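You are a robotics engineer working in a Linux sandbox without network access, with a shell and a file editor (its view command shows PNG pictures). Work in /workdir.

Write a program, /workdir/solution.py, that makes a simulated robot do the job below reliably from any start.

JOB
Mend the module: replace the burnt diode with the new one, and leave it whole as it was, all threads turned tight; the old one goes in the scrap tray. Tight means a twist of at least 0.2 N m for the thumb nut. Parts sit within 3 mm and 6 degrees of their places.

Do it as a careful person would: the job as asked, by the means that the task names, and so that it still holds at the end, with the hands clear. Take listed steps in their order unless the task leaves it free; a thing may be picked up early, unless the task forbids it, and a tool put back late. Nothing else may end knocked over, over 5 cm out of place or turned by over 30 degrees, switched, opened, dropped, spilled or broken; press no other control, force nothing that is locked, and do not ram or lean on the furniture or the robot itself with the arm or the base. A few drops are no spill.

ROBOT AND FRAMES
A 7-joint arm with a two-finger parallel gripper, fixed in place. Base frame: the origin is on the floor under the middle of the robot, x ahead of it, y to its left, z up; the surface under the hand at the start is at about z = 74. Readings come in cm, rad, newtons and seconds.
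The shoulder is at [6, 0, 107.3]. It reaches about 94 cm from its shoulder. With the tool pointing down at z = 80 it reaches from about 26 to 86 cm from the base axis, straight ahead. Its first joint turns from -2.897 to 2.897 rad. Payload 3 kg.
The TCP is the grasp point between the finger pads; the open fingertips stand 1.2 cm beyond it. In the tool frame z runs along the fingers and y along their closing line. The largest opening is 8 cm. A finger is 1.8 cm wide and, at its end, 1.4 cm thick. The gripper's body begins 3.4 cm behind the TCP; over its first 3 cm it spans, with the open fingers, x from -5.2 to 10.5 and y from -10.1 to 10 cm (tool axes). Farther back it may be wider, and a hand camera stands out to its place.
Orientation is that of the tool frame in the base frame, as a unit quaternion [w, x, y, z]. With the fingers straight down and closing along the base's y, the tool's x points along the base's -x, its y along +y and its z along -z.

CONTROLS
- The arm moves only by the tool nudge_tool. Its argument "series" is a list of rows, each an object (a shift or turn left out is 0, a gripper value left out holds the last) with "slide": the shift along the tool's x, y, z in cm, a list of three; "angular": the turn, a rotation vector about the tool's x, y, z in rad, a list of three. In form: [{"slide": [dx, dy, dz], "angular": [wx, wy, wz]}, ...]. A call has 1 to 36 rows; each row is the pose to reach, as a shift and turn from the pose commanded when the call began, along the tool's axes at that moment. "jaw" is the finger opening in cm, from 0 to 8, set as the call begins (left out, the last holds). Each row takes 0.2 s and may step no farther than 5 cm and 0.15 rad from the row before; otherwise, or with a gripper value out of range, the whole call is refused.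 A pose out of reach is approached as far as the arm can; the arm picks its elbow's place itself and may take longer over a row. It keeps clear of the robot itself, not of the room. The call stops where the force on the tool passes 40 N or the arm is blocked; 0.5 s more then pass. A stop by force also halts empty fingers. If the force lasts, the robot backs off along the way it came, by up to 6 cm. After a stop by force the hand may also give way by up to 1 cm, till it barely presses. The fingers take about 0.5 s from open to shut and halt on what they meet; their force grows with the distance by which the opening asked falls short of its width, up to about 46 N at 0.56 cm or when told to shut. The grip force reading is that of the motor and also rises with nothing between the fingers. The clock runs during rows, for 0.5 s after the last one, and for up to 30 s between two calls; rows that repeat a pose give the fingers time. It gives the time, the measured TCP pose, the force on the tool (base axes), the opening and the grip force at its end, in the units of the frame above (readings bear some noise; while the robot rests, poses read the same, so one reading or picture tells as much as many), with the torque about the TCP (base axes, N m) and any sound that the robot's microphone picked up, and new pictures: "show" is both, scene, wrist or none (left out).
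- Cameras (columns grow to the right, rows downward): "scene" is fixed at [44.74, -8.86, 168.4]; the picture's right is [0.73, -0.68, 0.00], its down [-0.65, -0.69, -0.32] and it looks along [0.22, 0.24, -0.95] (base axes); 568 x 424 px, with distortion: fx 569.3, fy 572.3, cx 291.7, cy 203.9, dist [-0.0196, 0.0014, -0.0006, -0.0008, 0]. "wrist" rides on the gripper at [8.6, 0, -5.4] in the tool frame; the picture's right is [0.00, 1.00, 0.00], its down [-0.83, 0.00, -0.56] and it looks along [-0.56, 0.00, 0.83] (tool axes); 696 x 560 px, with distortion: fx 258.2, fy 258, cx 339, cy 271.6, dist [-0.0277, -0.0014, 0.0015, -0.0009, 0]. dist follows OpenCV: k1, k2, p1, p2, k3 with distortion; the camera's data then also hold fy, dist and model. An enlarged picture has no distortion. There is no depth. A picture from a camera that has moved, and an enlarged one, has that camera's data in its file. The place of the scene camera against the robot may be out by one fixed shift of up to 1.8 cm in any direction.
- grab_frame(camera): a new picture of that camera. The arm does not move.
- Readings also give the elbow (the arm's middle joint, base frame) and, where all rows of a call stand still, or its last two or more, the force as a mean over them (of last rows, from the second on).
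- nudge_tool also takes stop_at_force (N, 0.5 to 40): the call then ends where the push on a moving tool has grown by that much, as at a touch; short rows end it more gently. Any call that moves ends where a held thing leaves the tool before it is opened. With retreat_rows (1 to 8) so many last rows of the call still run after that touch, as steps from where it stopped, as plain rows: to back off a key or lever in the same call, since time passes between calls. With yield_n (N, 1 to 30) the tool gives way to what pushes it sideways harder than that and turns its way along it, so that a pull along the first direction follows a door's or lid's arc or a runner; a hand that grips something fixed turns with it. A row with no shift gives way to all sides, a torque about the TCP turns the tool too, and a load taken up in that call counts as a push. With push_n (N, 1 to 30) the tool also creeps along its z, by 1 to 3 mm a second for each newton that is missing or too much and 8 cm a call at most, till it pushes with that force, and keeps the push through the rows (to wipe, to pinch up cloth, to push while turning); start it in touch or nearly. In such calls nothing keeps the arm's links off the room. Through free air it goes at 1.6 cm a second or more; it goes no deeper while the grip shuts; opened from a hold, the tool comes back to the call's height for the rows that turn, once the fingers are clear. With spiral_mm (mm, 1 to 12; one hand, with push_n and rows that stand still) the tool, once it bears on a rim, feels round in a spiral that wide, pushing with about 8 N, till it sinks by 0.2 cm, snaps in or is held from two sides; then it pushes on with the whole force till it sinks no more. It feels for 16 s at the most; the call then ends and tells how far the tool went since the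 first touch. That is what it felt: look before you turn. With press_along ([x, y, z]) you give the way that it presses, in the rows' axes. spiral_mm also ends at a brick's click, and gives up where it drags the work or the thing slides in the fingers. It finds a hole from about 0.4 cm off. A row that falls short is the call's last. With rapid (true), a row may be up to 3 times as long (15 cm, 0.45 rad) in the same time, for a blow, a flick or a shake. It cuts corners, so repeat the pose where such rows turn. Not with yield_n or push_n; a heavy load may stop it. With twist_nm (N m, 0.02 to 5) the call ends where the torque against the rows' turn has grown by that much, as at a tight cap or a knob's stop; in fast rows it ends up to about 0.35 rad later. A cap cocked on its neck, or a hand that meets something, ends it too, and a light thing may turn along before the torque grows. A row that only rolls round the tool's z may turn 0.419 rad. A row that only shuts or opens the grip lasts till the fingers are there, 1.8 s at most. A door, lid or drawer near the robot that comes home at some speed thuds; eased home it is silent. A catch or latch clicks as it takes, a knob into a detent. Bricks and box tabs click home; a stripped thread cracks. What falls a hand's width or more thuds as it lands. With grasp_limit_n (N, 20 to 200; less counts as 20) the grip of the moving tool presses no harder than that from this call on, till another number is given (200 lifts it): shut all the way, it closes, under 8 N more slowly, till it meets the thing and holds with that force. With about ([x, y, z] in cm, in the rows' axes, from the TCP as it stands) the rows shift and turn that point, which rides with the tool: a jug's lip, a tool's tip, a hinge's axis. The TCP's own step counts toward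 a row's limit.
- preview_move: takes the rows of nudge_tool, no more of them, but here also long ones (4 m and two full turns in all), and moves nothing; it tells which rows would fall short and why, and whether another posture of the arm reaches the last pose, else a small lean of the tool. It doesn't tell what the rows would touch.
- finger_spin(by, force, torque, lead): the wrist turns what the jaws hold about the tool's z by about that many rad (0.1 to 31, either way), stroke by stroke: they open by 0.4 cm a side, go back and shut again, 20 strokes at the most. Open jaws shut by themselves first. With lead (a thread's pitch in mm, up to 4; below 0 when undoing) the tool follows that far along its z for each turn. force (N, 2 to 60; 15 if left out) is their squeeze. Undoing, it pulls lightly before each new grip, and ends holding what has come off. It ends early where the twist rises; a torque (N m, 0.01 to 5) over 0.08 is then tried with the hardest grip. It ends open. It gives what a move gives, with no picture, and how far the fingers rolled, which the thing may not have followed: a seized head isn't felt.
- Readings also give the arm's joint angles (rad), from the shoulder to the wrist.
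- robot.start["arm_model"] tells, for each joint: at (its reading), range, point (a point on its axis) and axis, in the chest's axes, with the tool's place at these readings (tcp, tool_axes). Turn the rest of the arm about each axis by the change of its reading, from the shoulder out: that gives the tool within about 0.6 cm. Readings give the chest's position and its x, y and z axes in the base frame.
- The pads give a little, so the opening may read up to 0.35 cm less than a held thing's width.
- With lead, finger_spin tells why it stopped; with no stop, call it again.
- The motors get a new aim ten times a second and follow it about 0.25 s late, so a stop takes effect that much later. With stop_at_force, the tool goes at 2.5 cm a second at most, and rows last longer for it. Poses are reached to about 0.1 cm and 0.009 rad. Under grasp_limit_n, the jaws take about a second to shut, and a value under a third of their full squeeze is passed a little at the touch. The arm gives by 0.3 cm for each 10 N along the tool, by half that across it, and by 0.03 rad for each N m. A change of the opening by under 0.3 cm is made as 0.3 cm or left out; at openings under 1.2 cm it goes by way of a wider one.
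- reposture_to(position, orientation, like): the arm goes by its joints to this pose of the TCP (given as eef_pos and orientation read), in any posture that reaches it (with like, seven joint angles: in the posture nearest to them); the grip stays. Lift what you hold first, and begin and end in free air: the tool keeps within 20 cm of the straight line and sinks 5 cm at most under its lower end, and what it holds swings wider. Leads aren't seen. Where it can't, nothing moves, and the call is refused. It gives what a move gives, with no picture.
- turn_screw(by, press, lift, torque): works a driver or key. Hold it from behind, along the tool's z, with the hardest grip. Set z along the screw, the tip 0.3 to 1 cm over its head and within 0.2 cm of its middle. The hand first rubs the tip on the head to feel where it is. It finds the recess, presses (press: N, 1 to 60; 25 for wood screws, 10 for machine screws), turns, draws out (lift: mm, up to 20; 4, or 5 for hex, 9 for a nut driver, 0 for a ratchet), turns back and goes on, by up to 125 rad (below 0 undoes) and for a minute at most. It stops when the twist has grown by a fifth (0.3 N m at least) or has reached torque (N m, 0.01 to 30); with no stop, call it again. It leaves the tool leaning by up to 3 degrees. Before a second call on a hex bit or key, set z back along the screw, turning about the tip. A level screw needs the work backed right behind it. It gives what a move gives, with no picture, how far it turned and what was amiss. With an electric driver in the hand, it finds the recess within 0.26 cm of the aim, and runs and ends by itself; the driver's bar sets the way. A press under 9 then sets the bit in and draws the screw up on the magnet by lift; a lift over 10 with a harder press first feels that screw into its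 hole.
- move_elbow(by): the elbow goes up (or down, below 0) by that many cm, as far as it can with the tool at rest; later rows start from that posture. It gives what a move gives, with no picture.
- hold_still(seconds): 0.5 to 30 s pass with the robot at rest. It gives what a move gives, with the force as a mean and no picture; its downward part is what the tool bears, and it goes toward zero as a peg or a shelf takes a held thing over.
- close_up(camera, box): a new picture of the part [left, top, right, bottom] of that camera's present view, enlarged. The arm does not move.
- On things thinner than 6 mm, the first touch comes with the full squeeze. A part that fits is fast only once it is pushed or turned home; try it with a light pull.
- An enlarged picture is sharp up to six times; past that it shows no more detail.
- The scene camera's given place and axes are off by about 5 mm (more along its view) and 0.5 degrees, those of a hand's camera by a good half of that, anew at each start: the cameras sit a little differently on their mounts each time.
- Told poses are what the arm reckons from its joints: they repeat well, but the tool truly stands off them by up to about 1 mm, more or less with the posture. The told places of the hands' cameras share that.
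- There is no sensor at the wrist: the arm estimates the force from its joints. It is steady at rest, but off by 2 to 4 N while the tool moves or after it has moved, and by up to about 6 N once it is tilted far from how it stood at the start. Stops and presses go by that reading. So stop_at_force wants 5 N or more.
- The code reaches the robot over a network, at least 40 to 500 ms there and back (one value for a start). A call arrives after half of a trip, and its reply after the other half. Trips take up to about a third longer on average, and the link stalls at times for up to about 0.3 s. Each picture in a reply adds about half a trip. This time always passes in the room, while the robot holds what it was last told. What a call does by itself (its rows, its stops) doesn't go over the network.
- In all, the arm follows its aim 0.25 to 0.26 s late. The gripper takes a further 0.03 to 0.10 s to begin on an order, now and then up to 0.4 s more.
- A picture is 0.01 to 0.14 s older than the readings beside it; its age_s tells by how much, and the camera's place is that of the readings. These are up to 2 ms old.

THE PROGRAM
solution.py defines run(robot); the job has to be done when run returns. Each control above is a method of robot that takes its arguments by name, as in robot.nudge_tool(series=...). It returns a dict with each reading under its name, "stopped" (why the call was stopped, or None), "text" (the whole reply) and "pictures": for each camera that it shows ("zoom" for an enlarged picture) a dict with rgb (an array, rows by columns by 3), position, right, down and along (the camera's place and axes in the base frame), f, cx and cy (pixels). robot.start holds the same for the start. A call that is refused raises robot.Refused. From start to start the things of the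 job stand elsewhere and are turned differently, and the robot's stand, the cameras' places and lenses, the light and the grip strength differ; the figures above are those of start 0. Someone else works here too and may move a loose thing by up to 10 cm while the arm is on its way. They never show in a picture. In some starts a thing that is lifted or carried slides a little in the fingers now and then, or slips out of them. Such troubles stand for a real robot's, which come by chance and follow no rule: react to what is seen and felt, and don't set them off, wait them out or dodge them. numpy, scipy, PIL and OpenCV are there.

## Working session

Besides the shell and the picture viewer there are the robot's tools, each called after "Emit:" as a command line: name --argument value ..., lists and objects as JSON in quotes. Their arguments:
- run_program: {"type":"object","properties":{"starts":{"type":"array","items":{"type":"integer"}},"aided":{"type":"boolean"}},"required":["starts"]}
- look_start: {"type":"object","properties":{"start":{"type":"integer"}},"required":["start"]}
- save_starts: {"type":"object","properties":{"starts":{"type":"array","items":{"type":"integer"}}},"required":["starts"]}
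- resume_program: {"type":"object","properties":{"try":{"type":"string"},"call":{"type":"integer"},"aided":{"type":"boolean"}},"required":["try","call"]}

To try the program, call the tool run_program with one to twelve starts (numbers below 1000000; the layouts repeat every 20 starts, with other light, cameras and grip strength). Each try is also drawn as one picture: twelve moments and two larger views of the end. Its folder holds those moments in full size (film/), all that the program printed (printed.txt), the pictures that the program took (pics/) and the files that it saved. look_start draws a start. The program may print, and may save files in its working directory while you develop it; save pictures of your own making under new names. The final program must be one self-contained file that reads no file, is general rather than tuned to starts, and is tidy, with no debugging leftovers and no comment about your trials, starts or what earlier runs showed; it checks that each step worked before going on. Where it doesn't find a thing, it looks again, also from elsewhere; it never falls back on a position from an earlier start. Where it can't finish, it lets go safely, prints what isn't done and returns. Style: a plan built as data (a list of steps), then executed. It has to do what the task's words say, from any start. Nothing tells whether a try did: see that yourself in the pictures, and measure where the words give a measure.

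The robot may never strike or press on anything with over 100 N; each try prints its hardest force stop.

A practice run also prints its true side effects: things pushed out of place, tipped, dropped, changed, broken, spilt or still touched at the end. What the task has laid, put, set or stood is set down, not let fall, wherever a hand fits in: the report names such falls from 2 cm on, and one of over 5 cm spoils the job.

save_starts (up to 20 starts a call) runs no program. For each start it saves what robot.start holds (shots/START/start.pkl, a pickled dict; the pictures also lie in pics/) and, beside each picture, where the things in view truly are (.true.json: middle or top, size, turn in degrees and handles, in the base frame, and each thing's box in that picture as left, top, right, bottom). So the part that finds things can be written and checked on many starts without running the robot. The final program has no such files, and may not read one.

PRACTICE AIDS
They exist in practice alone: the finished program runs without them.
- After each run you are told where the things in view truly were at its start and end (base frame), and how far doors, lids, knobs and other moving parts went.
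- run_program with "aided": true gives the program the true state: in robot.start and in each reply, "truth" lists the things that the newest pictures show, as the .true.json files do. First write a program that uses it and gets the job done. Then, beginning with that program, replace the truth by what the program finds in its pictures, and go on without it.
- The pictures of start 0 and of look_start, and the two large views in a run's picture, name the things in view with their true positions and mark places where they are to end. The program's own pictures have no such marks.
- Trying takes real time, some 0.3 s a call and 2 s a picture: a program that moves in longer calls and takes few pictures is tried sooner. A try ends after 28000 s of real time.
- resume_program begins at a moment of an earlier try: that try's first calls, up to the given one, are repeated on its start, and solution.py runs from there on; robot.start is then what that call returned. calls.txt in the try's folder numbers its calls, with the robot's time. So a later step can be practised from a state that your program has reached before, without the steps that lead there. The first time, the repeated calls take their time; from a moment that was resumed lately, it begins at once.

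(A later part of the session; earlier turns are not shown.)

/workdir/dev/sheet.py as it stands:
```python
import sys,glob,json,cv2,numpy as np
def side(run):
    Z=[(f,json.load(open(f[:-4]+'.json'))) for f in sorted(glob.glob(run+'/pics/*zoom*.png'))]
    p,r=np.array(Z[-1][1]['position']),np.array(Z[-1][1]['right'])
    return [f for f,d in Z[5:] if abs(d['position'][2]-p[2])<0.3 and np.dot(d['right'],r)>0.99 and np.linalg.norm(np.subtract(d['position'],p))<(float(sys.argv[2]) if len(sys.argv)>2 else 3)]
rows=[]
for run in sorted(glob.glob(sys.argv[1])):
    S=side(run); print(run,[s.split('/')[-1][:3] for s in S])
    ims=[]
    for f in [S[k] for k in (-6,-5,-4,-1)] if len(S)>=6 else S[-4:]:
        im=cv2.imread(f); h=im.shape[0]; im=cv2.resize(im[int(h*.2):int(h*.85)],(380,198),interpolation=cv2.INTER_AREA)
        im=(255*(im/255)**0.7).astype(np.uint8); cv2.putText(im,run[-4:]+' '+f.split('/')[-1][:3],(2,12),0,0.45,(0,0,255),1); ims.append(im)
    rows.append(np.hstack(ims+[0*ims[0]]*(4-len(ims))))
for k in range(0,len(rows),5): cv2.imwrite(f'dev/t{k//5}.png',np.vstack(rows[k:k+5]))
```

View /workdir/dev/t0.png

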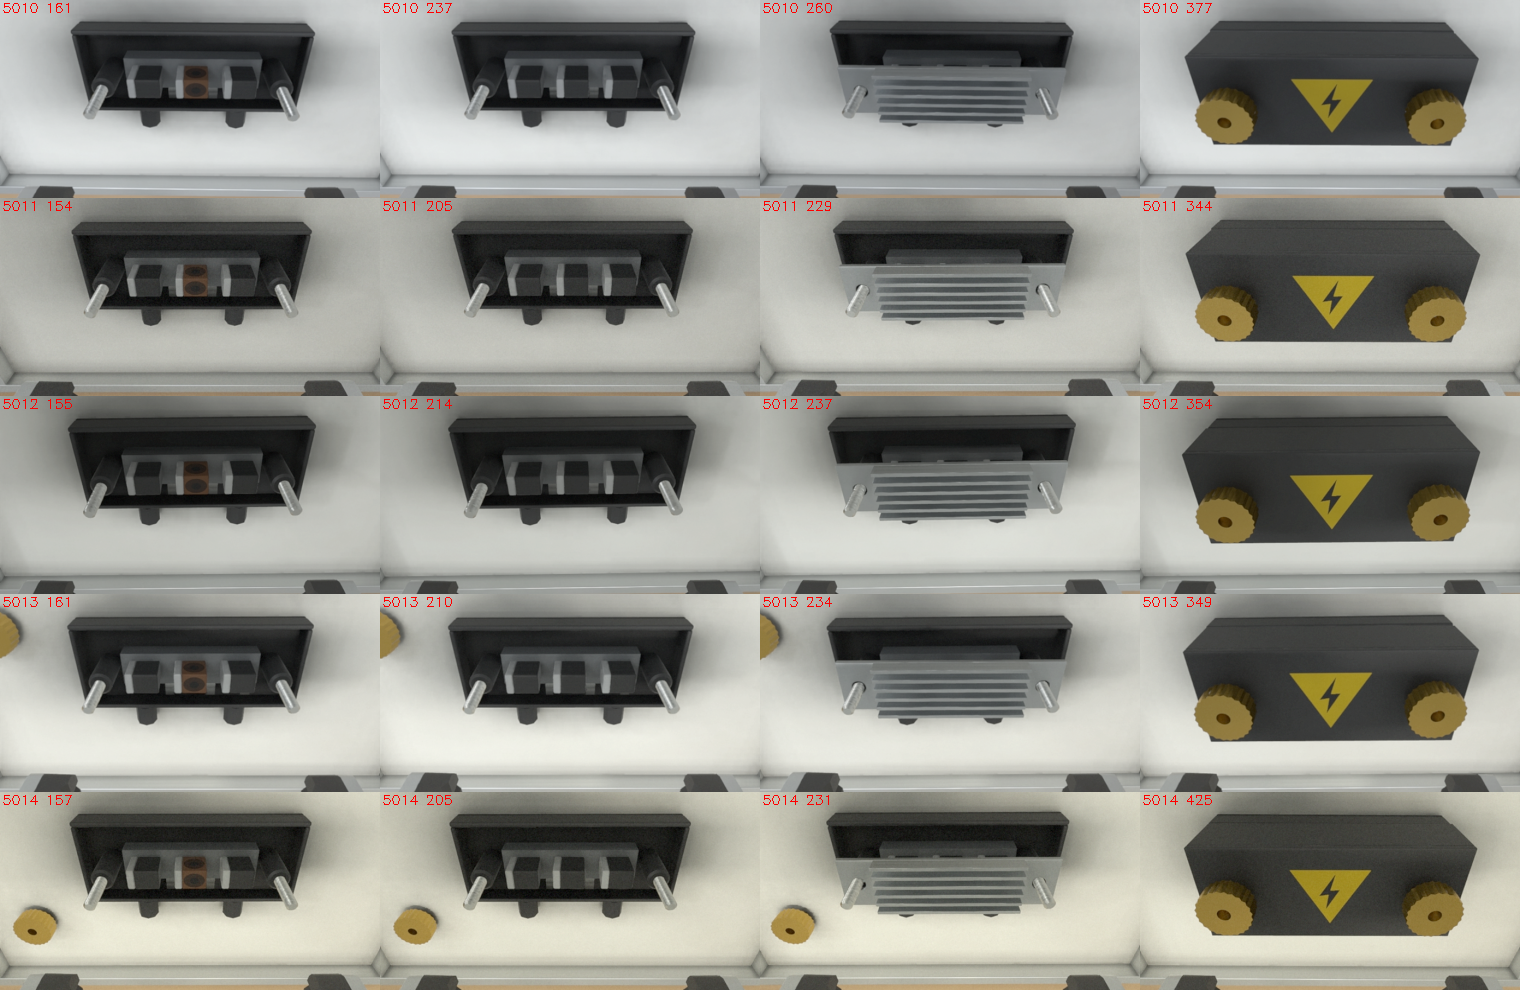

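View /workdir/dev/t1.png

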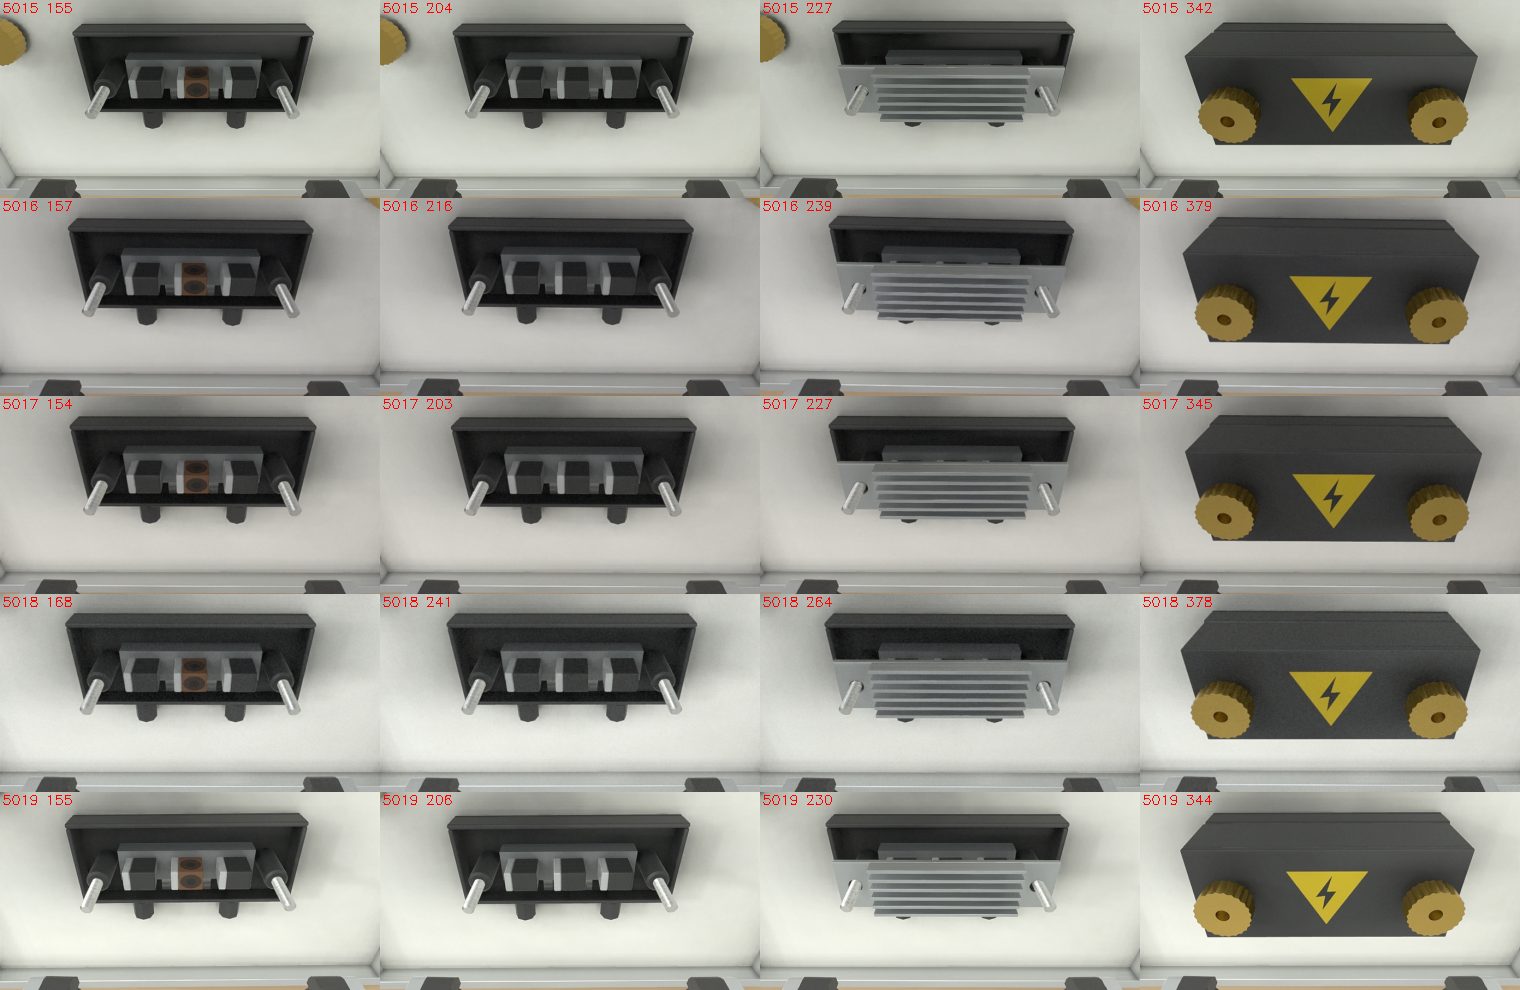

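```bash
cd /workdir && ls runs/055_start5010/pics | grep png | tr '\n' ' '; echo; sed -n 165,212p runs/055_start5010/calls.txt | tr '\n' ';'; python - <<'E'
import cv2,glob,numpy as np
fs=[f for f in sorted(glob.glob('/workdir/runs/055_start5010/pics/*.png')) if 190<=int(f.split('/')[-1][:3])<=237]
ims=[]
for f in fs[-12:]:
    im=cv2.resize(cv2.imread(f),(380,306),interpolation=cv2.INTER_AREA); im=(255*(im/255)**0.7).astype(np.uint8); cv2.putText(im,f.split('/')[-1],(2,12),0,0.45,(0,0,255),1); ims.append(im)
ims+=[0*ims[0]]*(12-len(ims))
cv2.imwrite('/workdir/dev/t2.png',np.vstack([np.hstack(ims[k:k+4]) for k in (0,4,8)]))
E
```

```text
000_scene.png 000_wrist.png 001_scene.png 002_wrist.png 004_wrist.png 007_wrist.png 008_zoom.png 010_wrist.png 011_zoom.png 014_wrist.png 015_zoom.png 017_wrist.png 018_zoom.png 021_zoom.png 024_zoom.png 026_zoom.png 029_zoom.png 031_zoom.png 034_zoom.png 078_zoom.png 085_zoom.png 118_zoom.png 125_zoom.png 133_zoom.png 140_zoom.png 142_zoom.png 144_zoom.png 152_zoom.png 159_zoom.png 161_zoom.png 163_zoom.png 171_zoom.png 172_wrist.png 179_zoom.png 181_zoom.png 183_zoom.png 185_zoom.png 187_zoom.png 190_zoom.png 197_zoom.png 206_zoom.png 207_wrist.png 214_zoom.png 216_zoom.png 218_zoom.png 220_zoom.png 222_zoom.png 223_wrist.png 233_zoom.png 235_zoom.png 237_zoom.png 239_zoom.png 241_zoom.png 249_zoom.png 250_wrist.png 258_zoom.png 260_zoom.png 263_zoom.png 265_zoom.png 272_zoom.png 273_wrist.png 282_zoom.png 284_zoom.png 286_zoom.png 288_zoom.png 290_zoom.png 298_zoom.png 299_wrist.png 328_zoom.png 330_zoom.png 332_zoom.png 334_zoom.png 337_zoom.png 345_zoom.png 346_wrist.png 375_zoom.png 377_zoom.png 
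165 413.6 s nudge_tool;166 414.9 s nudge_tool;167 417.1 s nudge_tool;168 418.4 s nudge_tool;169 420.4 s nudge_tool;170 424.6 s nudge_tool;171 424.8 s close_up;172 425.2 s grab_frame;173 426.5 s nudge_tool;174 430.7 s nudge_tool;175 432.3 s nudge_tool;176 433.8 s nudge_tool;177 451.1 s nudge_tool;178 451.3 s close_up;179 453.8 s nudge_tool;180 454.0 s close_up;181 456.0 s nudge_tool;182 456.2 s close_up;183 457.7 s nudge_tool;184 457.9 s close_up;185 459.3 s nudge_tool;186 459.5 s close_up;187 459.9 s grab_frame;188 461.2 s nudge_tool;189 465.2 s nudge_tool;190 466.6 s nudge_tool;191 468.0 s nudge_tool;192 475.6 s nudge_tool;193 476.7 s nudge_tool;194 478.9 s nudge_tool;195 480.8 s nudge_tool;196 481.0 s close_up;197 482.4 s nudge_tool;198 482.6 s close_up;199 486.4 s nudge_tool;200 486.6 s close_up;201 490.5 s nudge_tool;202 490.7 s close_up;203 493.8 s nudge_tool;204 494.1 s close_up;205 495.5 s nudge_tool;206 496.6 s nudge_tool;207 499.9 s nudge_tool;208 501.2 s nudge_tool;209 503.1 s nudge_tool;210 507.8 s nudge_tool;211 508.0 s close_up;212 508.4 s grab_frame;
```

View /workdir/dev/t2.png

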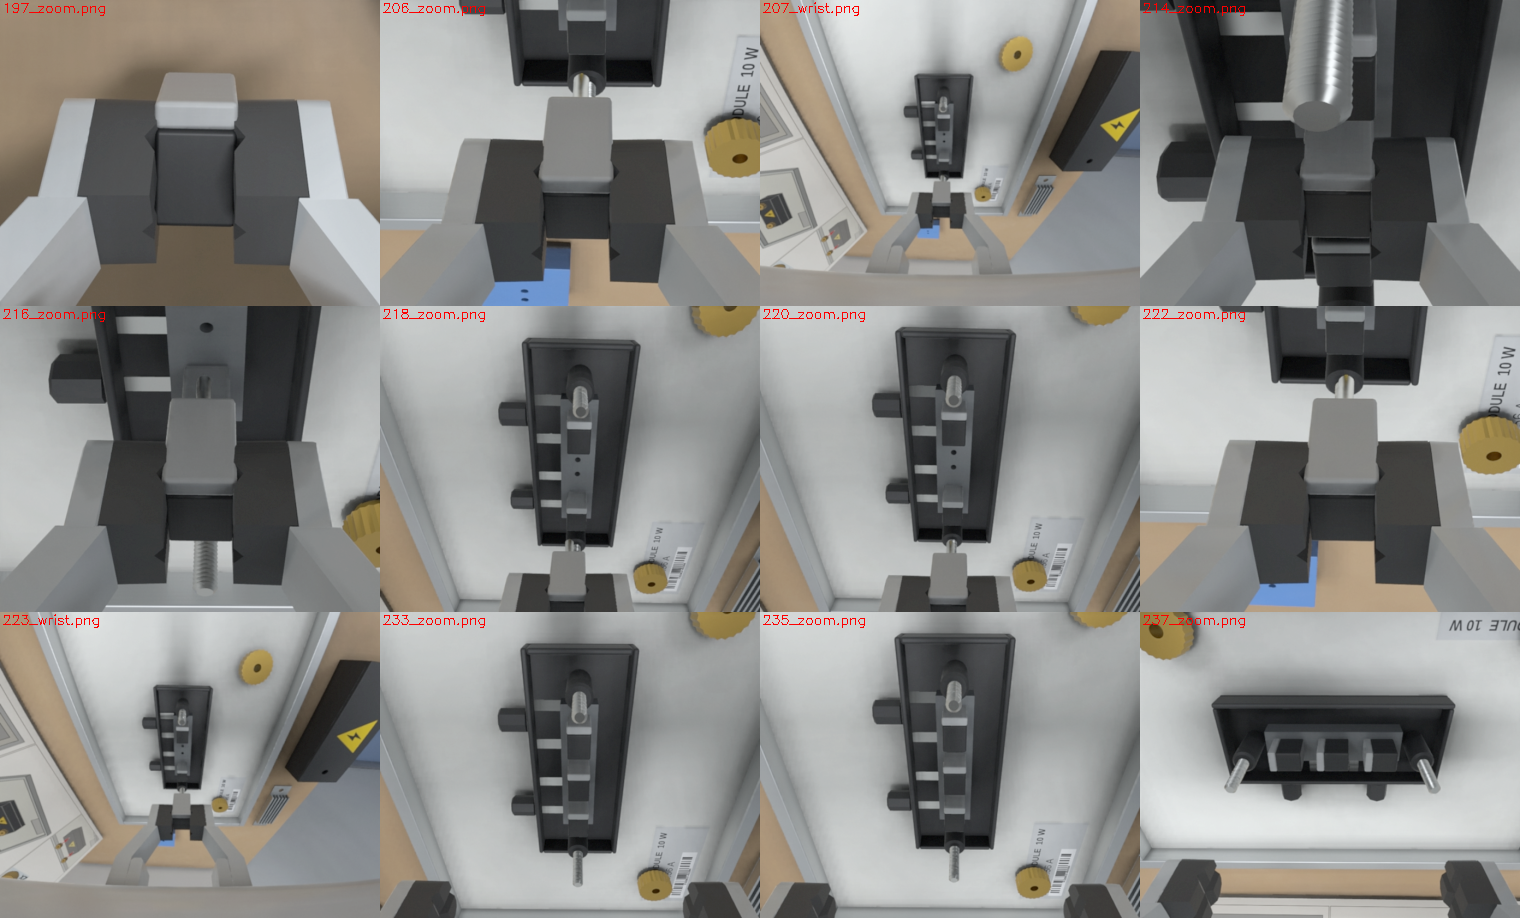

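Emit:
run_program --starts '[5020,5021,5022,5023,5024,5025,5026,5027,5028,5029]'

```text
start 5020: the program ran to its end; ended at 829 s after 360 calls; force stops 0; side effects: none; picture: runs/056_start5020/film.png
truly, at the start (base frame, cm): upturned module middle [63.1, 10.0, 77.1], turned -84.0 degrees; diode box lid middle [63.1, 10.0, 77.8], turned -84.0 degrees; diode middle [70.5, 41.1, 75.3], turned -135.0 degrees; thumb nut middle [62.6, 14.9, 80.1], turned -84.0 degrees; thumb nut middle [63.7, 5.0, 80.1], turned -84.0 degrees; scrap tray top [63.8, -17.2, 74.4], turned -90.0 degrees; diode holder middle [65.8, 32.8, 74.8], turned -90.0 degrees; scrap tray middle [63.8, -17.2, 75.4], turned -90.0 degrees
truly, at the end (base frame, cm): upturned module middle [63.3, 10.1, 77.1], turned -83.0 degrees; diode box lid middle [63.4, 10.2, 77.8], turned -84.0 degrees; thumb nut middle [62.7, 15.1, 80.1], turned 100.0 degrees; thumb nut middle [63.9, 5.2, 80.1], turned 20.0 degrees; burnt diode middle [63.4, -17.3, 75.7], turned -135.0 degrees; scrap tray top [63.8, -17.2, 74.4], turned -90.0 degrees; scrap tray middle [63.8, -17.2, 75.4], turned -90.0 degrees; diode holder middle [65.8, 32.8, 74.8], turned -90.0 degrees
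survey the table
find the scrap tray
find the new diode
take off the first thumb nut
  trouble: it slipped out of the fingers
take off the second thumb nut
take off the lid
look at the heat sink
take off the heat sink
look at the diodes
put the burnt diode in the scrap tray
plug in the new diode
put the heat sink back
  trouble: it slipped out of the fingers
put the lid back
screw the second thumb nut on tight
  tight at 0.40 N m
screw the first thumb nut on tight
  trouble: it slipped out of the fingers
  tight at 0.40 N m
The module is mended.

start 5021: the program ran to its end; ended at 756 s after 311 calls; force stops 0; side effects: none; picture: runs/056_start5021/film.png
truly, at the start (base frame, cm): upturned module middle [33.3, 59.3, 77.1], turned -43.0 degrees; diode box lid middle [33.3, 59.3, 77.8], turned -43.0 degrees; diode middle [0.9, 63.3, 75.3], turned -71.0 degrees; thumb nut middle [29.6, 62.7, 80.1], turned -43.0 degrees; thumb nut middle [36.9, 55.9, 80.1], turned -43.0 degrees; scrap tray top [50.2, 40.0, 74.4], turned -45.0 degrees; scrap tray middle [50.2, 40.0, 75.4], turned -45.0 degrees; diode holder middle [16.2, 76.8, 74.8], turned -45.0 degrees
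truly, at the end (base frame, cm): upturned module middle [33.3, 59.8, 77.1], turned -44.0 degrees; diode box lid middle [33.3, 59.8, 77.8], turned -44.0 degrees; thumb nut middle [29.7, 63.2, 80.1], turned -54.0 degrees; thumb nut middle [36.9, 56.3, 80.1], turned 121.0 degrees; burnt diode middle [48.5, 39.7, 75.0], turned -90.0 degrees; scrap tray top [50.3, 40.1, 74.4], turned -45.0 degrees; scrap tray middle [50.3, 40.1, 75.4], turned -45.0 degrees; diode holder middle [16.2, 76.8, 74.8], turned -45.0 degrees; leaflet middle [47.6, 80.4, 87.3], turned -41.0 degrees
survey the table
find the scrap tray
find the new diode
take off the first thumb nut
take off the second thumb nut
take off the lid
look at the heat sink
take off the heat sink
look at the diodes
put the burnt diode in the scrap tray
plug in the new diode
put the heat sink back
put the lid back
screw the second thumb nut on tight
  tight at 0.40 N m
screw the first thumb nut on tight
  tight at 0.40 N m
The module is mended.

start 5022: the program ran to its end; ended at 724 s after 297 calls; force stops 0; side effects: none; picture: runs/056_start5022/film.png
truly, at the start (base frame, cm): upturned module middle [36.6, 55.3, 77.1], turned -49.0 degrees; diode box lid middle [36.6, 55.3, 77.8], turned -49.0 degrees; diode middle [17.4, 71.7, 75.3], turned -33.0 degrees; thumb nut middle [33.3, 59.0, 80.1], turned -49.0 degrees; thumb nut middle [39.9, 51.5, 80.1], turned -49.0 degrees; scrap tray top [57.3, 40.0, 74.4], turned -45.0 degrees
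truly, at the end (base frame, cm): upturned module middle [36.4, 55.3, 77.1], turned -49.0 degrees; diode box lid middle [36.4, 55.4, 77.8], turned -48.0 degrees; thumb nut middle [33.1, 59.1, 80.1], turned 109.0 degrees; thumb nut middle [39.7, 51.6, 80.1], turned 119.0 degrees; burnt diode middle [55.7, 39.9, 75.0], turned -91.0 degrees; scrap tray top [57.3, 40.0, 74.4], turned -45.0 degrees; scrap tray middle [57.3, 40.0, 75.4], turned -45.0 degrees; diode holder middle [23.3, 76.8, 74.8], turned -45.0 degrees
survey the table
find the scrap tray
find the new diode
take off the first thumb nut
take off the second thumb nut
take off the lid
look at the heat sink
take off the heat sink
look at the diodes
put the burnt diode in the scrap tray
plug in the new diode
put the heat sink back
put the lid back
screw the second thumb nut on tight
  tight at 0.40 N m
screw the first thumb nut on tight
  tight at 0.40 N m
The module is mended.

start 5023: the program ran to its end; ended at 696 s after 295 calls; force stops 0; side effects: none; picture: runs/056_start5023/film.png
truly, at the start (base frame, cm): upturned module middle [38.8, 43.2, 77.1], turned -45.0 degrees; diode box lid middle [38.8, 43.2, 77.8], turned -45.0 degrees; diode middle [29.7, 72.5, 75.3], turned 159.0 degrees; thumb nut middle [35.2, 46.7, 80.1], turned -45.0 degrees; thumb nut middle [42.3, 39.6, 80.1], turned -45.0 degrees; scrap tray top [60.8, 29.4, 74.4], turned -45.0 degrees; scrap tray middle [60.8, 29.4, 75.4], turned -45.0 degrees
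truly, at the end (base frame, cm): upturned module middle [38.4, 42.8, 77.1], turned -44.0 degrees; diode box lid middle [38.5, 42.8, 77.8], turned -44.0 degrees; thumb nut middle [34.8, 46.3, 80.1], turned 132.0 degrees; thumb nut middle [42.0, 39.3, 80.1], turned 75.0 degrees; burnt diode middle [59.3, 29.0, 75.0], turned -89.0 degrees; scrap tray top [60.9, 29.5, 74.4], turned -45.0 degrees; scrap tray middle [60.9, 29.5, 75.4], turned -45.0 degrees; diode holder middle [26.9, 66.2, 74.8], turned -45.0 degrees
survey the table
find the scrap tray
find the new diode
take off the first thumb nut
take off the second thumb nut
take off the lid
look at the heat sink
take off the heat sink
look at the diodes
put the burnt diode in the scrap tray
plug in the new diode
put the heat sink back
put the lid back
screw the second thumb nut on tight
  tight at 0.40 N m
screw the first thumb nut on tight
  tight at 0.40 N m
The module is mended.

start 5024: the program ran to its end; ended at 844 s after 348 calls; force stops 0; side effects: none; picture: runs/056_start5024/film.png
truly, at the start (base frame, cm): upturned module middle [36.4, 58.4, 77.1], turned -45.0 degrees; diode box lid middle [36.4, 58.4, 77.8], turned -45.0 degrees; diode middle [20.7, 83.5, 75.3], turned -160.0 degrees; thumb nut middle [32.9, 61.9, 80.1], turned -45.0 degrees; thumb nut middle [39.9, 54.9, 80.1], turned -45.0 degrees; scrap tray top [60.8, 43.6, 74.4], turned -45.0 degrees
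truly, at the end (base frame, cm): upturned module middle [36.5, 57.6, 77.1], turned -45.0 degrees; diode box lid middle [36.5, 57.6, 77.8], turned -45.0 degrees; thumb nut middle [32.9, 61.1, 80.1], turned 97.0 degrees; thumb nut middle [40.0, 54.1, 80.1], turned -19.0 degrees; burnt diode middle [59.3, 43.5, 75.0], turned -90.0 degrees; scrap tray top [60.9, 43.6, 74.4], turned -45.0 degrees; scrap tray middle [60.9, 43.6, 75.4], turned -45.0 degrees; diode holder middle [26.8, 80.3, 74.8], turned -45.0 degrees
survey the table
find the scrap tray
find the new diode
take off the first thumb nut
take off the second thumb nut
take off the lid
look at the heat sink
take off the heat sink
look at the diodes
put the burnt diode in the scrap tray
plug in the new diode
  trouble: it slipped out of the fingers
put the heat sink back
put the lid back
screw the second thumb nut on tight
  tight at 0.40 N m
screw the first thumb nut on tight
  tight at 0.40 N m
The module is mended.

start 5025: the program ran to its end; ended at 771 s after 309 calls; force stops 0; side effects: none; picture: runs/056_start5025/film.png
truly, at the start (base frame, cm): upturned module middle [37.8, 57.7, 77.1], turned -33.0 degrees; diode box lid middle [37.8, 57.7, 77.8], turned -33.0 degrees; diode middle [30.3, 81.1, 75.3], turned 117.0 degrees; thumb nut middle [33.6, 60.5, 80.1], turned -33.0 degrees; thumb nut middle [42.0, 55.0, 80.1], turned -33.0 degrees; scrap tray top [57.3, 40.0, 74.4], turned -45.0 degrees
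truly, at the end (base frame, cm): upturned module middle [37.4, 57.9, 77.1], turned -34.0 degrees; diode box lid middle [37.4, 58.0, 77.8], turned -34.0 degrees; thumb nut middle [33.2, 60.7, 80.1], turned 130.0 degrees; thumb nut middle [41.5, 55.1, 80.1], turned 127.0 degrees; burnt diode middle [55.6, 39.9, 75.0], turned -78.0 degrees; scrap tray top [57.3, 40.0, 74.4], turned -45.0 degrees; scrap tray middle [57.3, 40.0, 75.4], turned -45.0 degrees; diode holder middle [23.3, 76.8, 74.8], turned -45.0 degrees
survey the table
find the scrap tray
find the new diode
take off the first thumb nut
take off the second thumb nut
take off the lid
look at the heat sink
take off the heat sink
look at the diodes
put the burnt diode in the scrap tray
plug in the new diode
put the heat sink back
put the lid back
screw the second thumb nut on tight
  tight at 0.40 N m
screw the first thumb nut on tight
  tight at 0.40 N m
The module is mended.

start 5026: the program ran to its end; ended at 779 s after 302 calls; force stops 0; side effects: none; picture: runs/056_start5026/film.png
truly, at the start (base frame, cm): upturned module middle [43.0, 57.3, 77.1], turned -47.0 degrees; diode box lid middle [43.0, 57.3, 77.8], turned -47.0 degrees; diode middle [24.2, 80.4, 75.3], turned 157.0 degrees; thumb nut middle [39.5, 61.0, 80.1], turned -47.0 degrees; thumb nut middle [46.4, 53.7, 80.1], turned -47.0 degrees; scrap tray top [64.3, 40.0, 74.4], turned -45.0 degrees; scrap tray middle [64.3, 40.0, 75.4], turned -45.0 degrees
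truly, at the end (base frame, cm): upturned module middle [42.8, 56.7, 77.1], turned -47.0 degrees; diode box lid middle [42.9, 56.7, 77.8], turned -47.0 degrees; thumb nut middle [39.4, 60.3, 80.1], turned -24.0 degrees; thumb nut middle [46.3, 53.0, 80.1], turned 100.0 degrees; burnt diode middle [62.9, 39.7, 75.0], turned -90.0 degrees; scrap tray top [64.4, 40.1, 74.4], turned -45.0 degrees; scrap tray middle [64.4, 40.1, 75.4], turned -45.0 degrees; diode holder middle [30.4, 76.8, 74.8], turned -45.0 degrees
survey the table
find the scrap tray
find the new diode
take off the first thumb nut
take off the second thumb nut
take off the lid
look at the heat sink
take off the heat sink
look at the diodes
put the burnt diode in the scrap tray
plug in the new diode
put the heat sink back
put the lid back
screw the second thumb nut on tight
  tight at 0.40 N m
screw the first thumb nut on tight
  tight at 0.40 N m
The module is mended.

start 5027: the program ran to its end; ended at 789 s after 322 calls; force stops 1, the hardest at 40 N; side effects: none; picture: runs/056_start5027/film.png
truly, at the start (base frame, cm): upturned module middle [61.2, 19.4, 77.1], turned -92.0 degrees; diode box lid middle [61.2, 19.4, 77.8], turned -92.0 degrees; diode middle [78.2, 51.6, 75.3], turned -159.0 degrees; thumb nut middle [61.3, 24.4, 80.1], turned -92.0 degrees; thumb nut middle [61.0, 14.4, 80.1], turned -92.0 degrees; scrap tray top [63.8, -7.2, 74.4], turned -90.0 degrees; scrap tray middle [63.8, -7.2, 75.4], turned -90.0 degrees; diode holder middle [65.8, 42.8, 74.8], turned -90.0 degrees; leaflet middle [88.2, 18.0, 87.3], turned -84.0 degrees
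truly, at the end (base frame, cm): upturned module middle [60.9, 19.2, 77.1], turned -92.0 degrees; diode box lid middle [61.0, 19.2, 77.8], turned -92.0 degrees; thumb nut middle [61.1, 24.2, 80.1], turned 19.0 degrees; thumb nut middle [60.8, 14.2, 80.1], turned 75.0 degrees; burnt diode middle [63.0, -6.0, 75.0], turned -135.0 degrees; scrap tray top [63.8, -7.2, 74.4], turned -90.0 degrees; scrap tray middle [63.8, -7.2, 75.4], turned -90.0 degrees; diode holder middle [65.8, 42.8, 74.8], turned -90.0 degrees; leaflet middle [88.2, 18.0, 87.3], turned -84.0 degrees
survey the table
find the scrap tray
find the new diode
take off the first thumb nut
take off the second thumb nut
take off the lid
look at the heat sink
take off the heat sink
look at the diodes
put the burnt diode in the scrap tray
plug in the new diode
  trouble: the new diode does not go home
put the heat sink back
put the lid back
screw the second thumb nut on tight
  tight at 0.40 N m
screw the first thumb nut on tight
  tight at 0.40 N m
The module is mended.

start 5028: the program ran to its end; ended at 821 s after 319 calls; force stops 1, the hardest at 40 N; side effects: none; picture: runs/056_start5028/film.png
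truly, at the start (base frame, cm): upturned module middle [31.2, 49.5, 77.1], turned -52.0 degrees; diode box lid middle [31.2, 49.5, 77.8], turned -52.0 degrees; diode middle [37.6, 68.7, 75.3], turned 134.0 degrees; thumb nut middle [28.1, 53.4, 80.1], turned -52.0 degrees; thumb nut middle [34.3, 45.5, 80.1], turned -52.0 degrees; scrap tray top [53.7, 36.5, 74.4], turned -45.0 degrees; diode holder middle [19.8, 73.3, 74.8], turned -45.0 degrees
truly, at the end (base frame, cm): upturned module middle [31.1, 49.1, 77.1], turned -52.0 degrees; diode box lid middle [31.1, 49.2, 77.8], turned -52.0 degrees; thumb nut middle [28.0, 53.1, 80.1], turned 78.0 degrees; thumb nut middle [34.2, 45.2, 80.1], turned 117.0 degrees; burnt diode middle [53.9, 36.3, 75.7], turned -90.0 degrees; scrap tray top [53.7, 36.5, 74.4], turned -45.0 degrees; scrap tray middle [53.7, 36.5, 75.4], turned -45.0 degrees; diode holder middle [19.8, 73.3, 74.8], turned -45.0 degrees
survey the table
find the scrap tray
find the new diode
take off the first thumb nut
  trouble: it slipped out of the fingers
take off the second thumb nut
take off the lid
look at the heat sink
take off the heat sink
look at the diodes
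put the burnt diode in the scrap tray
plug in the new diode
put the heat sink back
put the lid back
screw the second thumb nut on tight
  tight at 0.40 N m
screw the first thumb nut on tight
  tight at 0.40 N m
The module is mended.

start 5029: the program ran to its end; ended at 764 s after 320 calls; force stops 0; side effects: none; picture: runs/056_start5029/film.png
truly, at the start (base frame, cm): upturned module middle [41.7, 47.3, 77.1], turned -41.0 degrees; diode box lid middle [41.7, 47.3, 77.8], turned -41.0 degrees; diode middle [26.1, 61.3, 75.3], turned -100.0 degrees; thumb nut middle [37.9, 50.6, 80.1], turned -41.0 degrees; thumb nut middle [45.5, 44.0, 80.1], turned -41.0 degrees; scrap tray top [64.3, 33.0, 74.4], turned -45.0 degrees
truly, at the end (base frame, cm): upturned module middle [41.8, 47.6, 77.1], turned -40.0 degrees; diode box lid middle [41.8, 47.7, 77.8], turned -40.0 degrees; thumb nut middle [38.0, 50.8, 80.1], turned 127.0 degrees; thumb nut middle [45.6, 44.4, 80.1], turned 85.0 degrees; burnt diode middle [62.6, 32.9, 75.0], turned -89.0 degrees; scrap tray top [64.4, 33.0, 74.4], turned -45.0 degrees; scrap tray middle [64.4, 33.0, 75.4], turned -45.0 degrees; diode holder middle [30.4, 69.7, 74.8], turned -45.0 degrees
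survey the table
find the scrap tray
find the new diode
take off the first thumb nut
take off the second thumb nut
take off the lid
look at the heat sink
take off the heat sink
look at the diodes
put the burnt diode in the scrap tray
plug in the new diode
put the heat sink back
put the lid back
screw the second thumb nut on tight
  trouble: it slipped out of the fingers
  tight at 0.40 N m
screw the first thumb nut on tight
  tight at 0.40 N m
The module is mended.
```

```bash
cd /workdir && export OMP_NUM_THREADS=1 OPENBLAS_NUM_THREADS=1 && python dev/sheet.py 'runs/056_*'; for s in 5027 5028; do echo $s; grep -i -n "force\|stop" runs/056_start$s/calls.txt | head; done; ls runs/056_start5027/pics | grep png | tr '\n' ' '
```

```text
runs/056_start5020 ['161', '179', '228', '272', '296', '340', '408']
runs/056_start5021 ['139', '158', '207', '231', '255', '304', '354']
runs/056_start5022 ['136', '155', '205', '229', '252', '297', '342']
runs/056_start5023 ['135', '154', '203', '227', '250', '295', '340']
runs/056_start5024 ['141', '160', '259', '282', '305', '349', '395']
runs/056_start5025 ['144', '163', '212', '236', '259', '307', '354']
runs/056_start5026 ['141', '160', '208', '231', '255', '299', '345']
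runs/056_start5027 ['136', '155', '230', '254', '277', '324', '369']
runs/056_start5028 ['155', '174', '224', '248', '271', '317', '365']
runs/056_start5029 ['137', '156', '206', '230', '253', '322', '366']
5027
5028
000_scene.png 000_wrist.png 001_scene.png 002_wrist.png 004_wrist.png 007_wrist.png 008_zoom.png 010_wrist.png 011_zoom.png 014_wrist.png 015_zoom.png 017_wrist.png 018_zoom.png 021_zoom.png 024_zoom.png 026_zoom.png 029_zoom.png 031_zoom.png 034_zoom.png 071_zoom.png 079_zoom.png 112_zoom.png 119_zoom.png 127_zoom.png 134_zoom.png 136_zoom.png 138_zoom.png 146_zoom.png 153_zoom.png 155_zoom.png 157_zoom.png 165_zoom.png 166_wrist.png 173_zoom.png 175_zoom.png 177_zoom.png 180_zoom.png 182_zoom.png 184_zoom.png 192_zoom.png 202_zoom.png 203_wrist.png 208_zoom.png 211_zoom.png 214_zoom.png 217_zoom.png 218_wrist.png 228_zoom.png 230_zoom.png 232_zoom.png 234_zoom.png 242_zoom.png 243_wrist.png 251_zoom.png 254_zoom.png 256_zoom.png 258_zoom.png 265_zoom.png 266_wrist.png 275_zoom.png 277_zoom.png 279_zoom.png 281_zoom.png 289_zoom.png 290_wrist.png 322_zoom.png 324_zoom.png 326_zoom.png 328_zoom.png 336_zoom.png 337_wrist.png 367_zoom.png 369_zoom.png 
```

View /workdir/dev/t0.png

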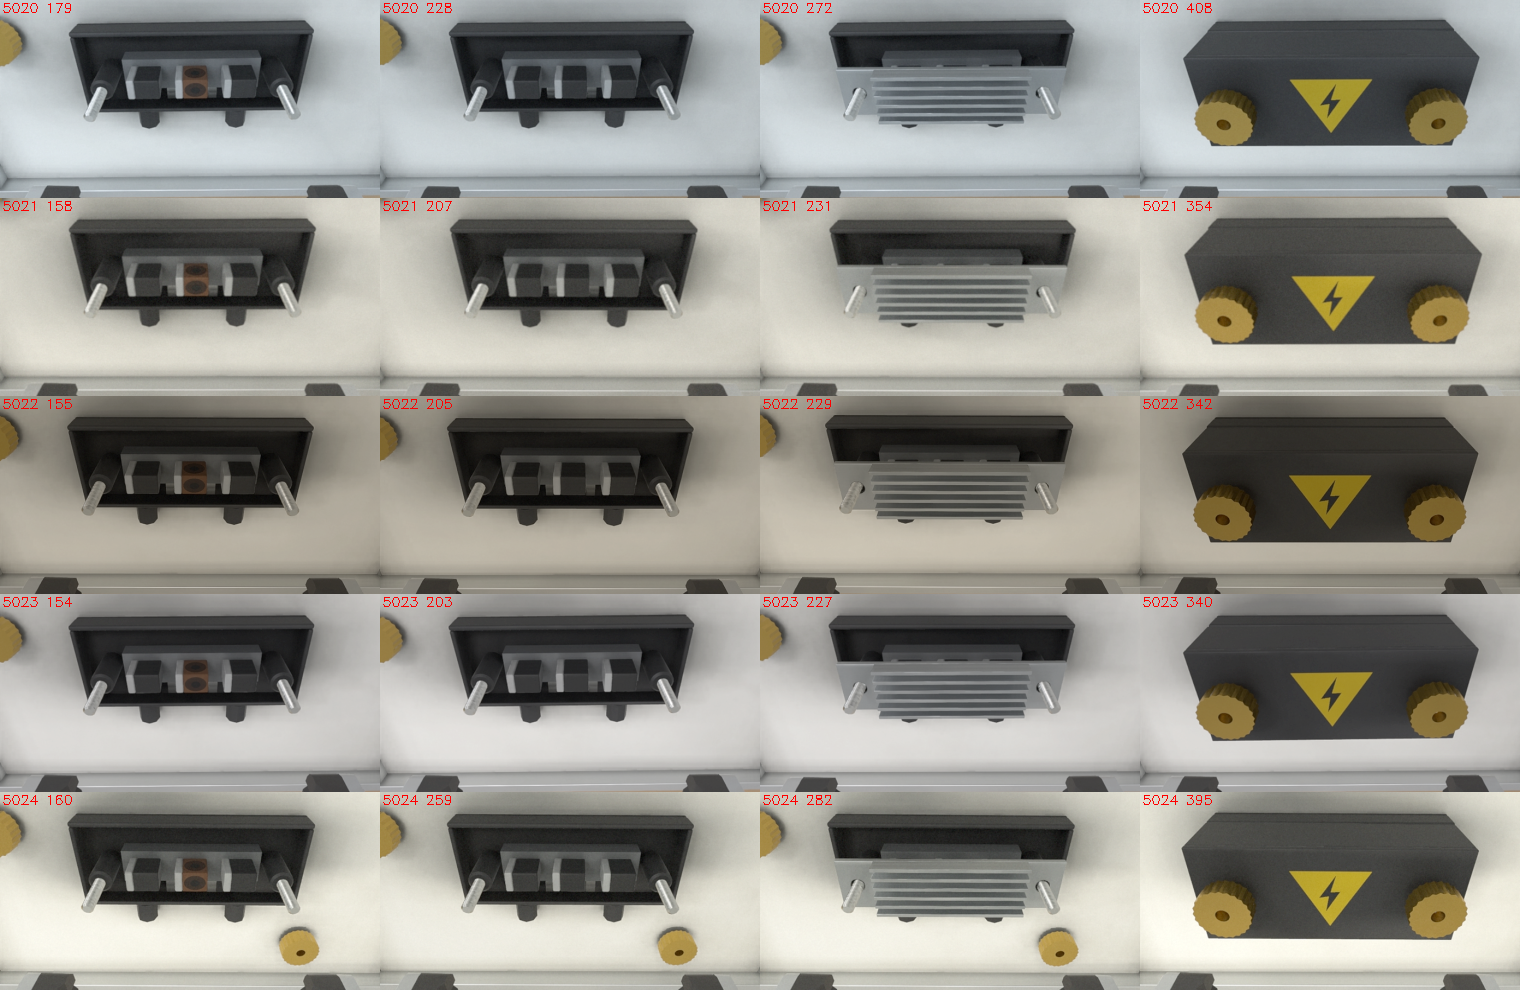

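View /workdir/dev/t1.png

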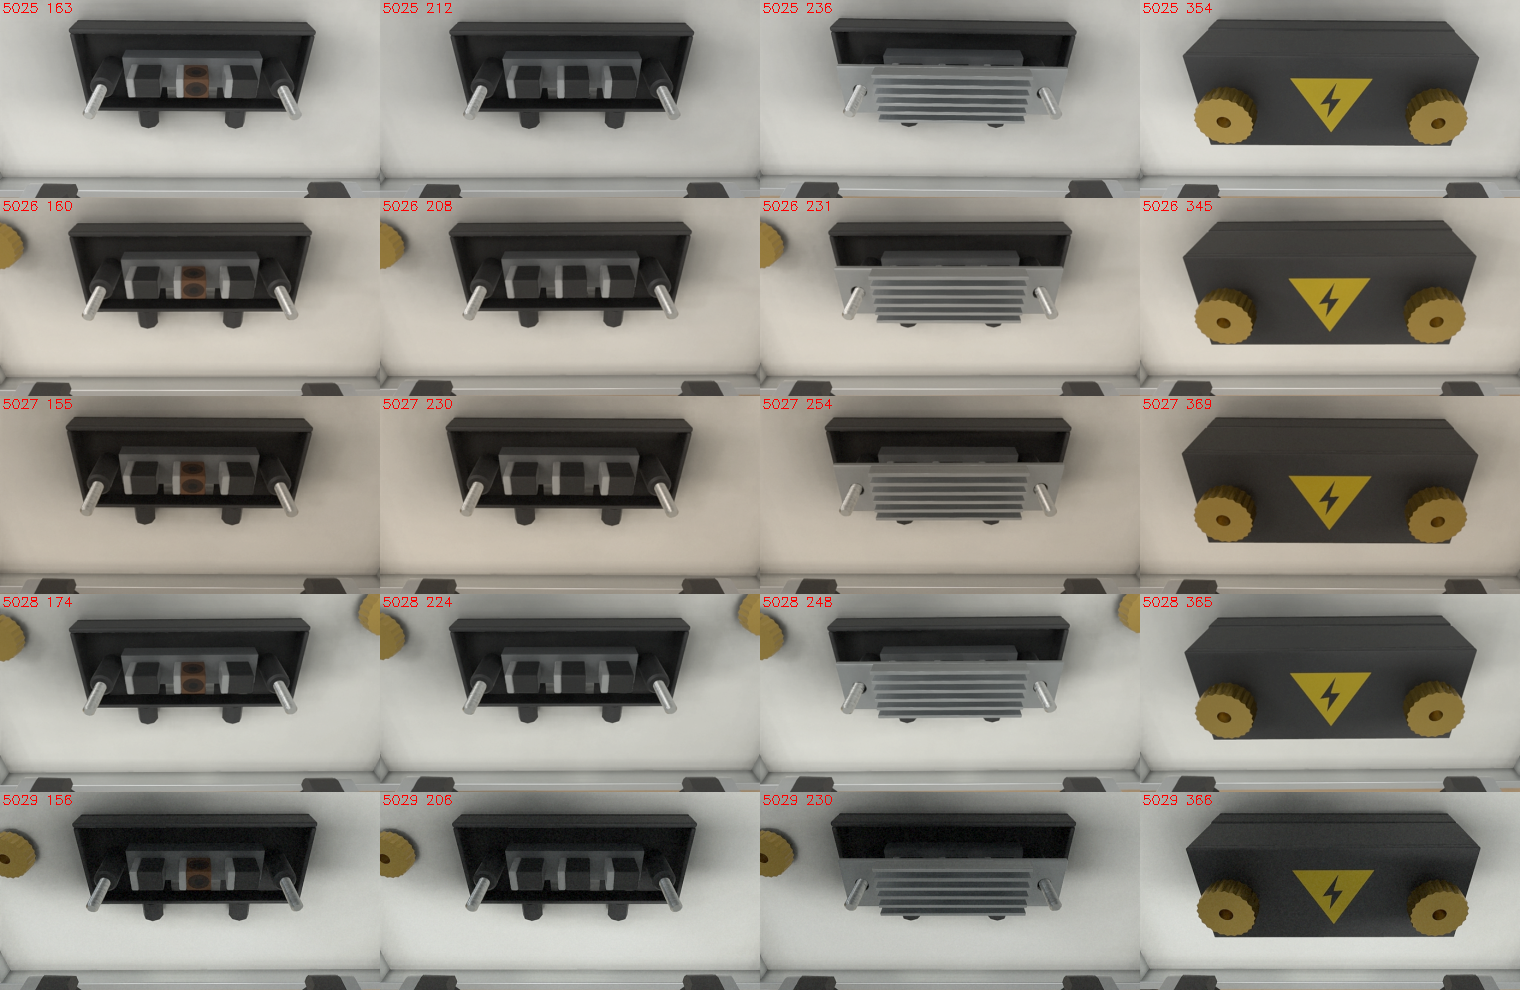

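```bash
cd /workdir && cmp solution.py runs/056_start5029/solution.py && cmp solution.py runs/055_start5010/solution.py && echo same; grep -n -i "open(\|pickle\|truth\|imwrite\|debug\|TODO\|trial\b\|earlier run\|start [0-9]" solution.py; grep -n "^import\|^from\|print(" solution.py; awk 'length>120' solution.py | wc -l; grep -h "trouble" runs/05[56]_*/printed.txt | sort | uniq -c; grep -l "slipped" runs/05[56]_*/printed.txt | wc -l; grep -h "tight at" runs/05[56]_*/printed.txt | sort | uniq -c
```

```text
same
6:import itertools
7:import re
8:from dataclasses import dataclass
9:from functools import cached_property
10:from typing import NamedTuple
12:import cv2
13:import numpy as np
14:from scipy import ndimage
15:from scipy.spatial.transform import Rotation
2127:                print(f"  tight at {twist:.2f} N m")
2258:        print(f"  trouble: {trouble}")
2277:        print(step.words)
2279:            print("Not done: " + "; ".join(later.words for later in PLAN[index:]))
2282:        print("The module is mended.")
0
      8   trouble: it slipped out of the fingers
      2   trouble: the new diode does not go home
6
     40   tight at 0.40 N m
```

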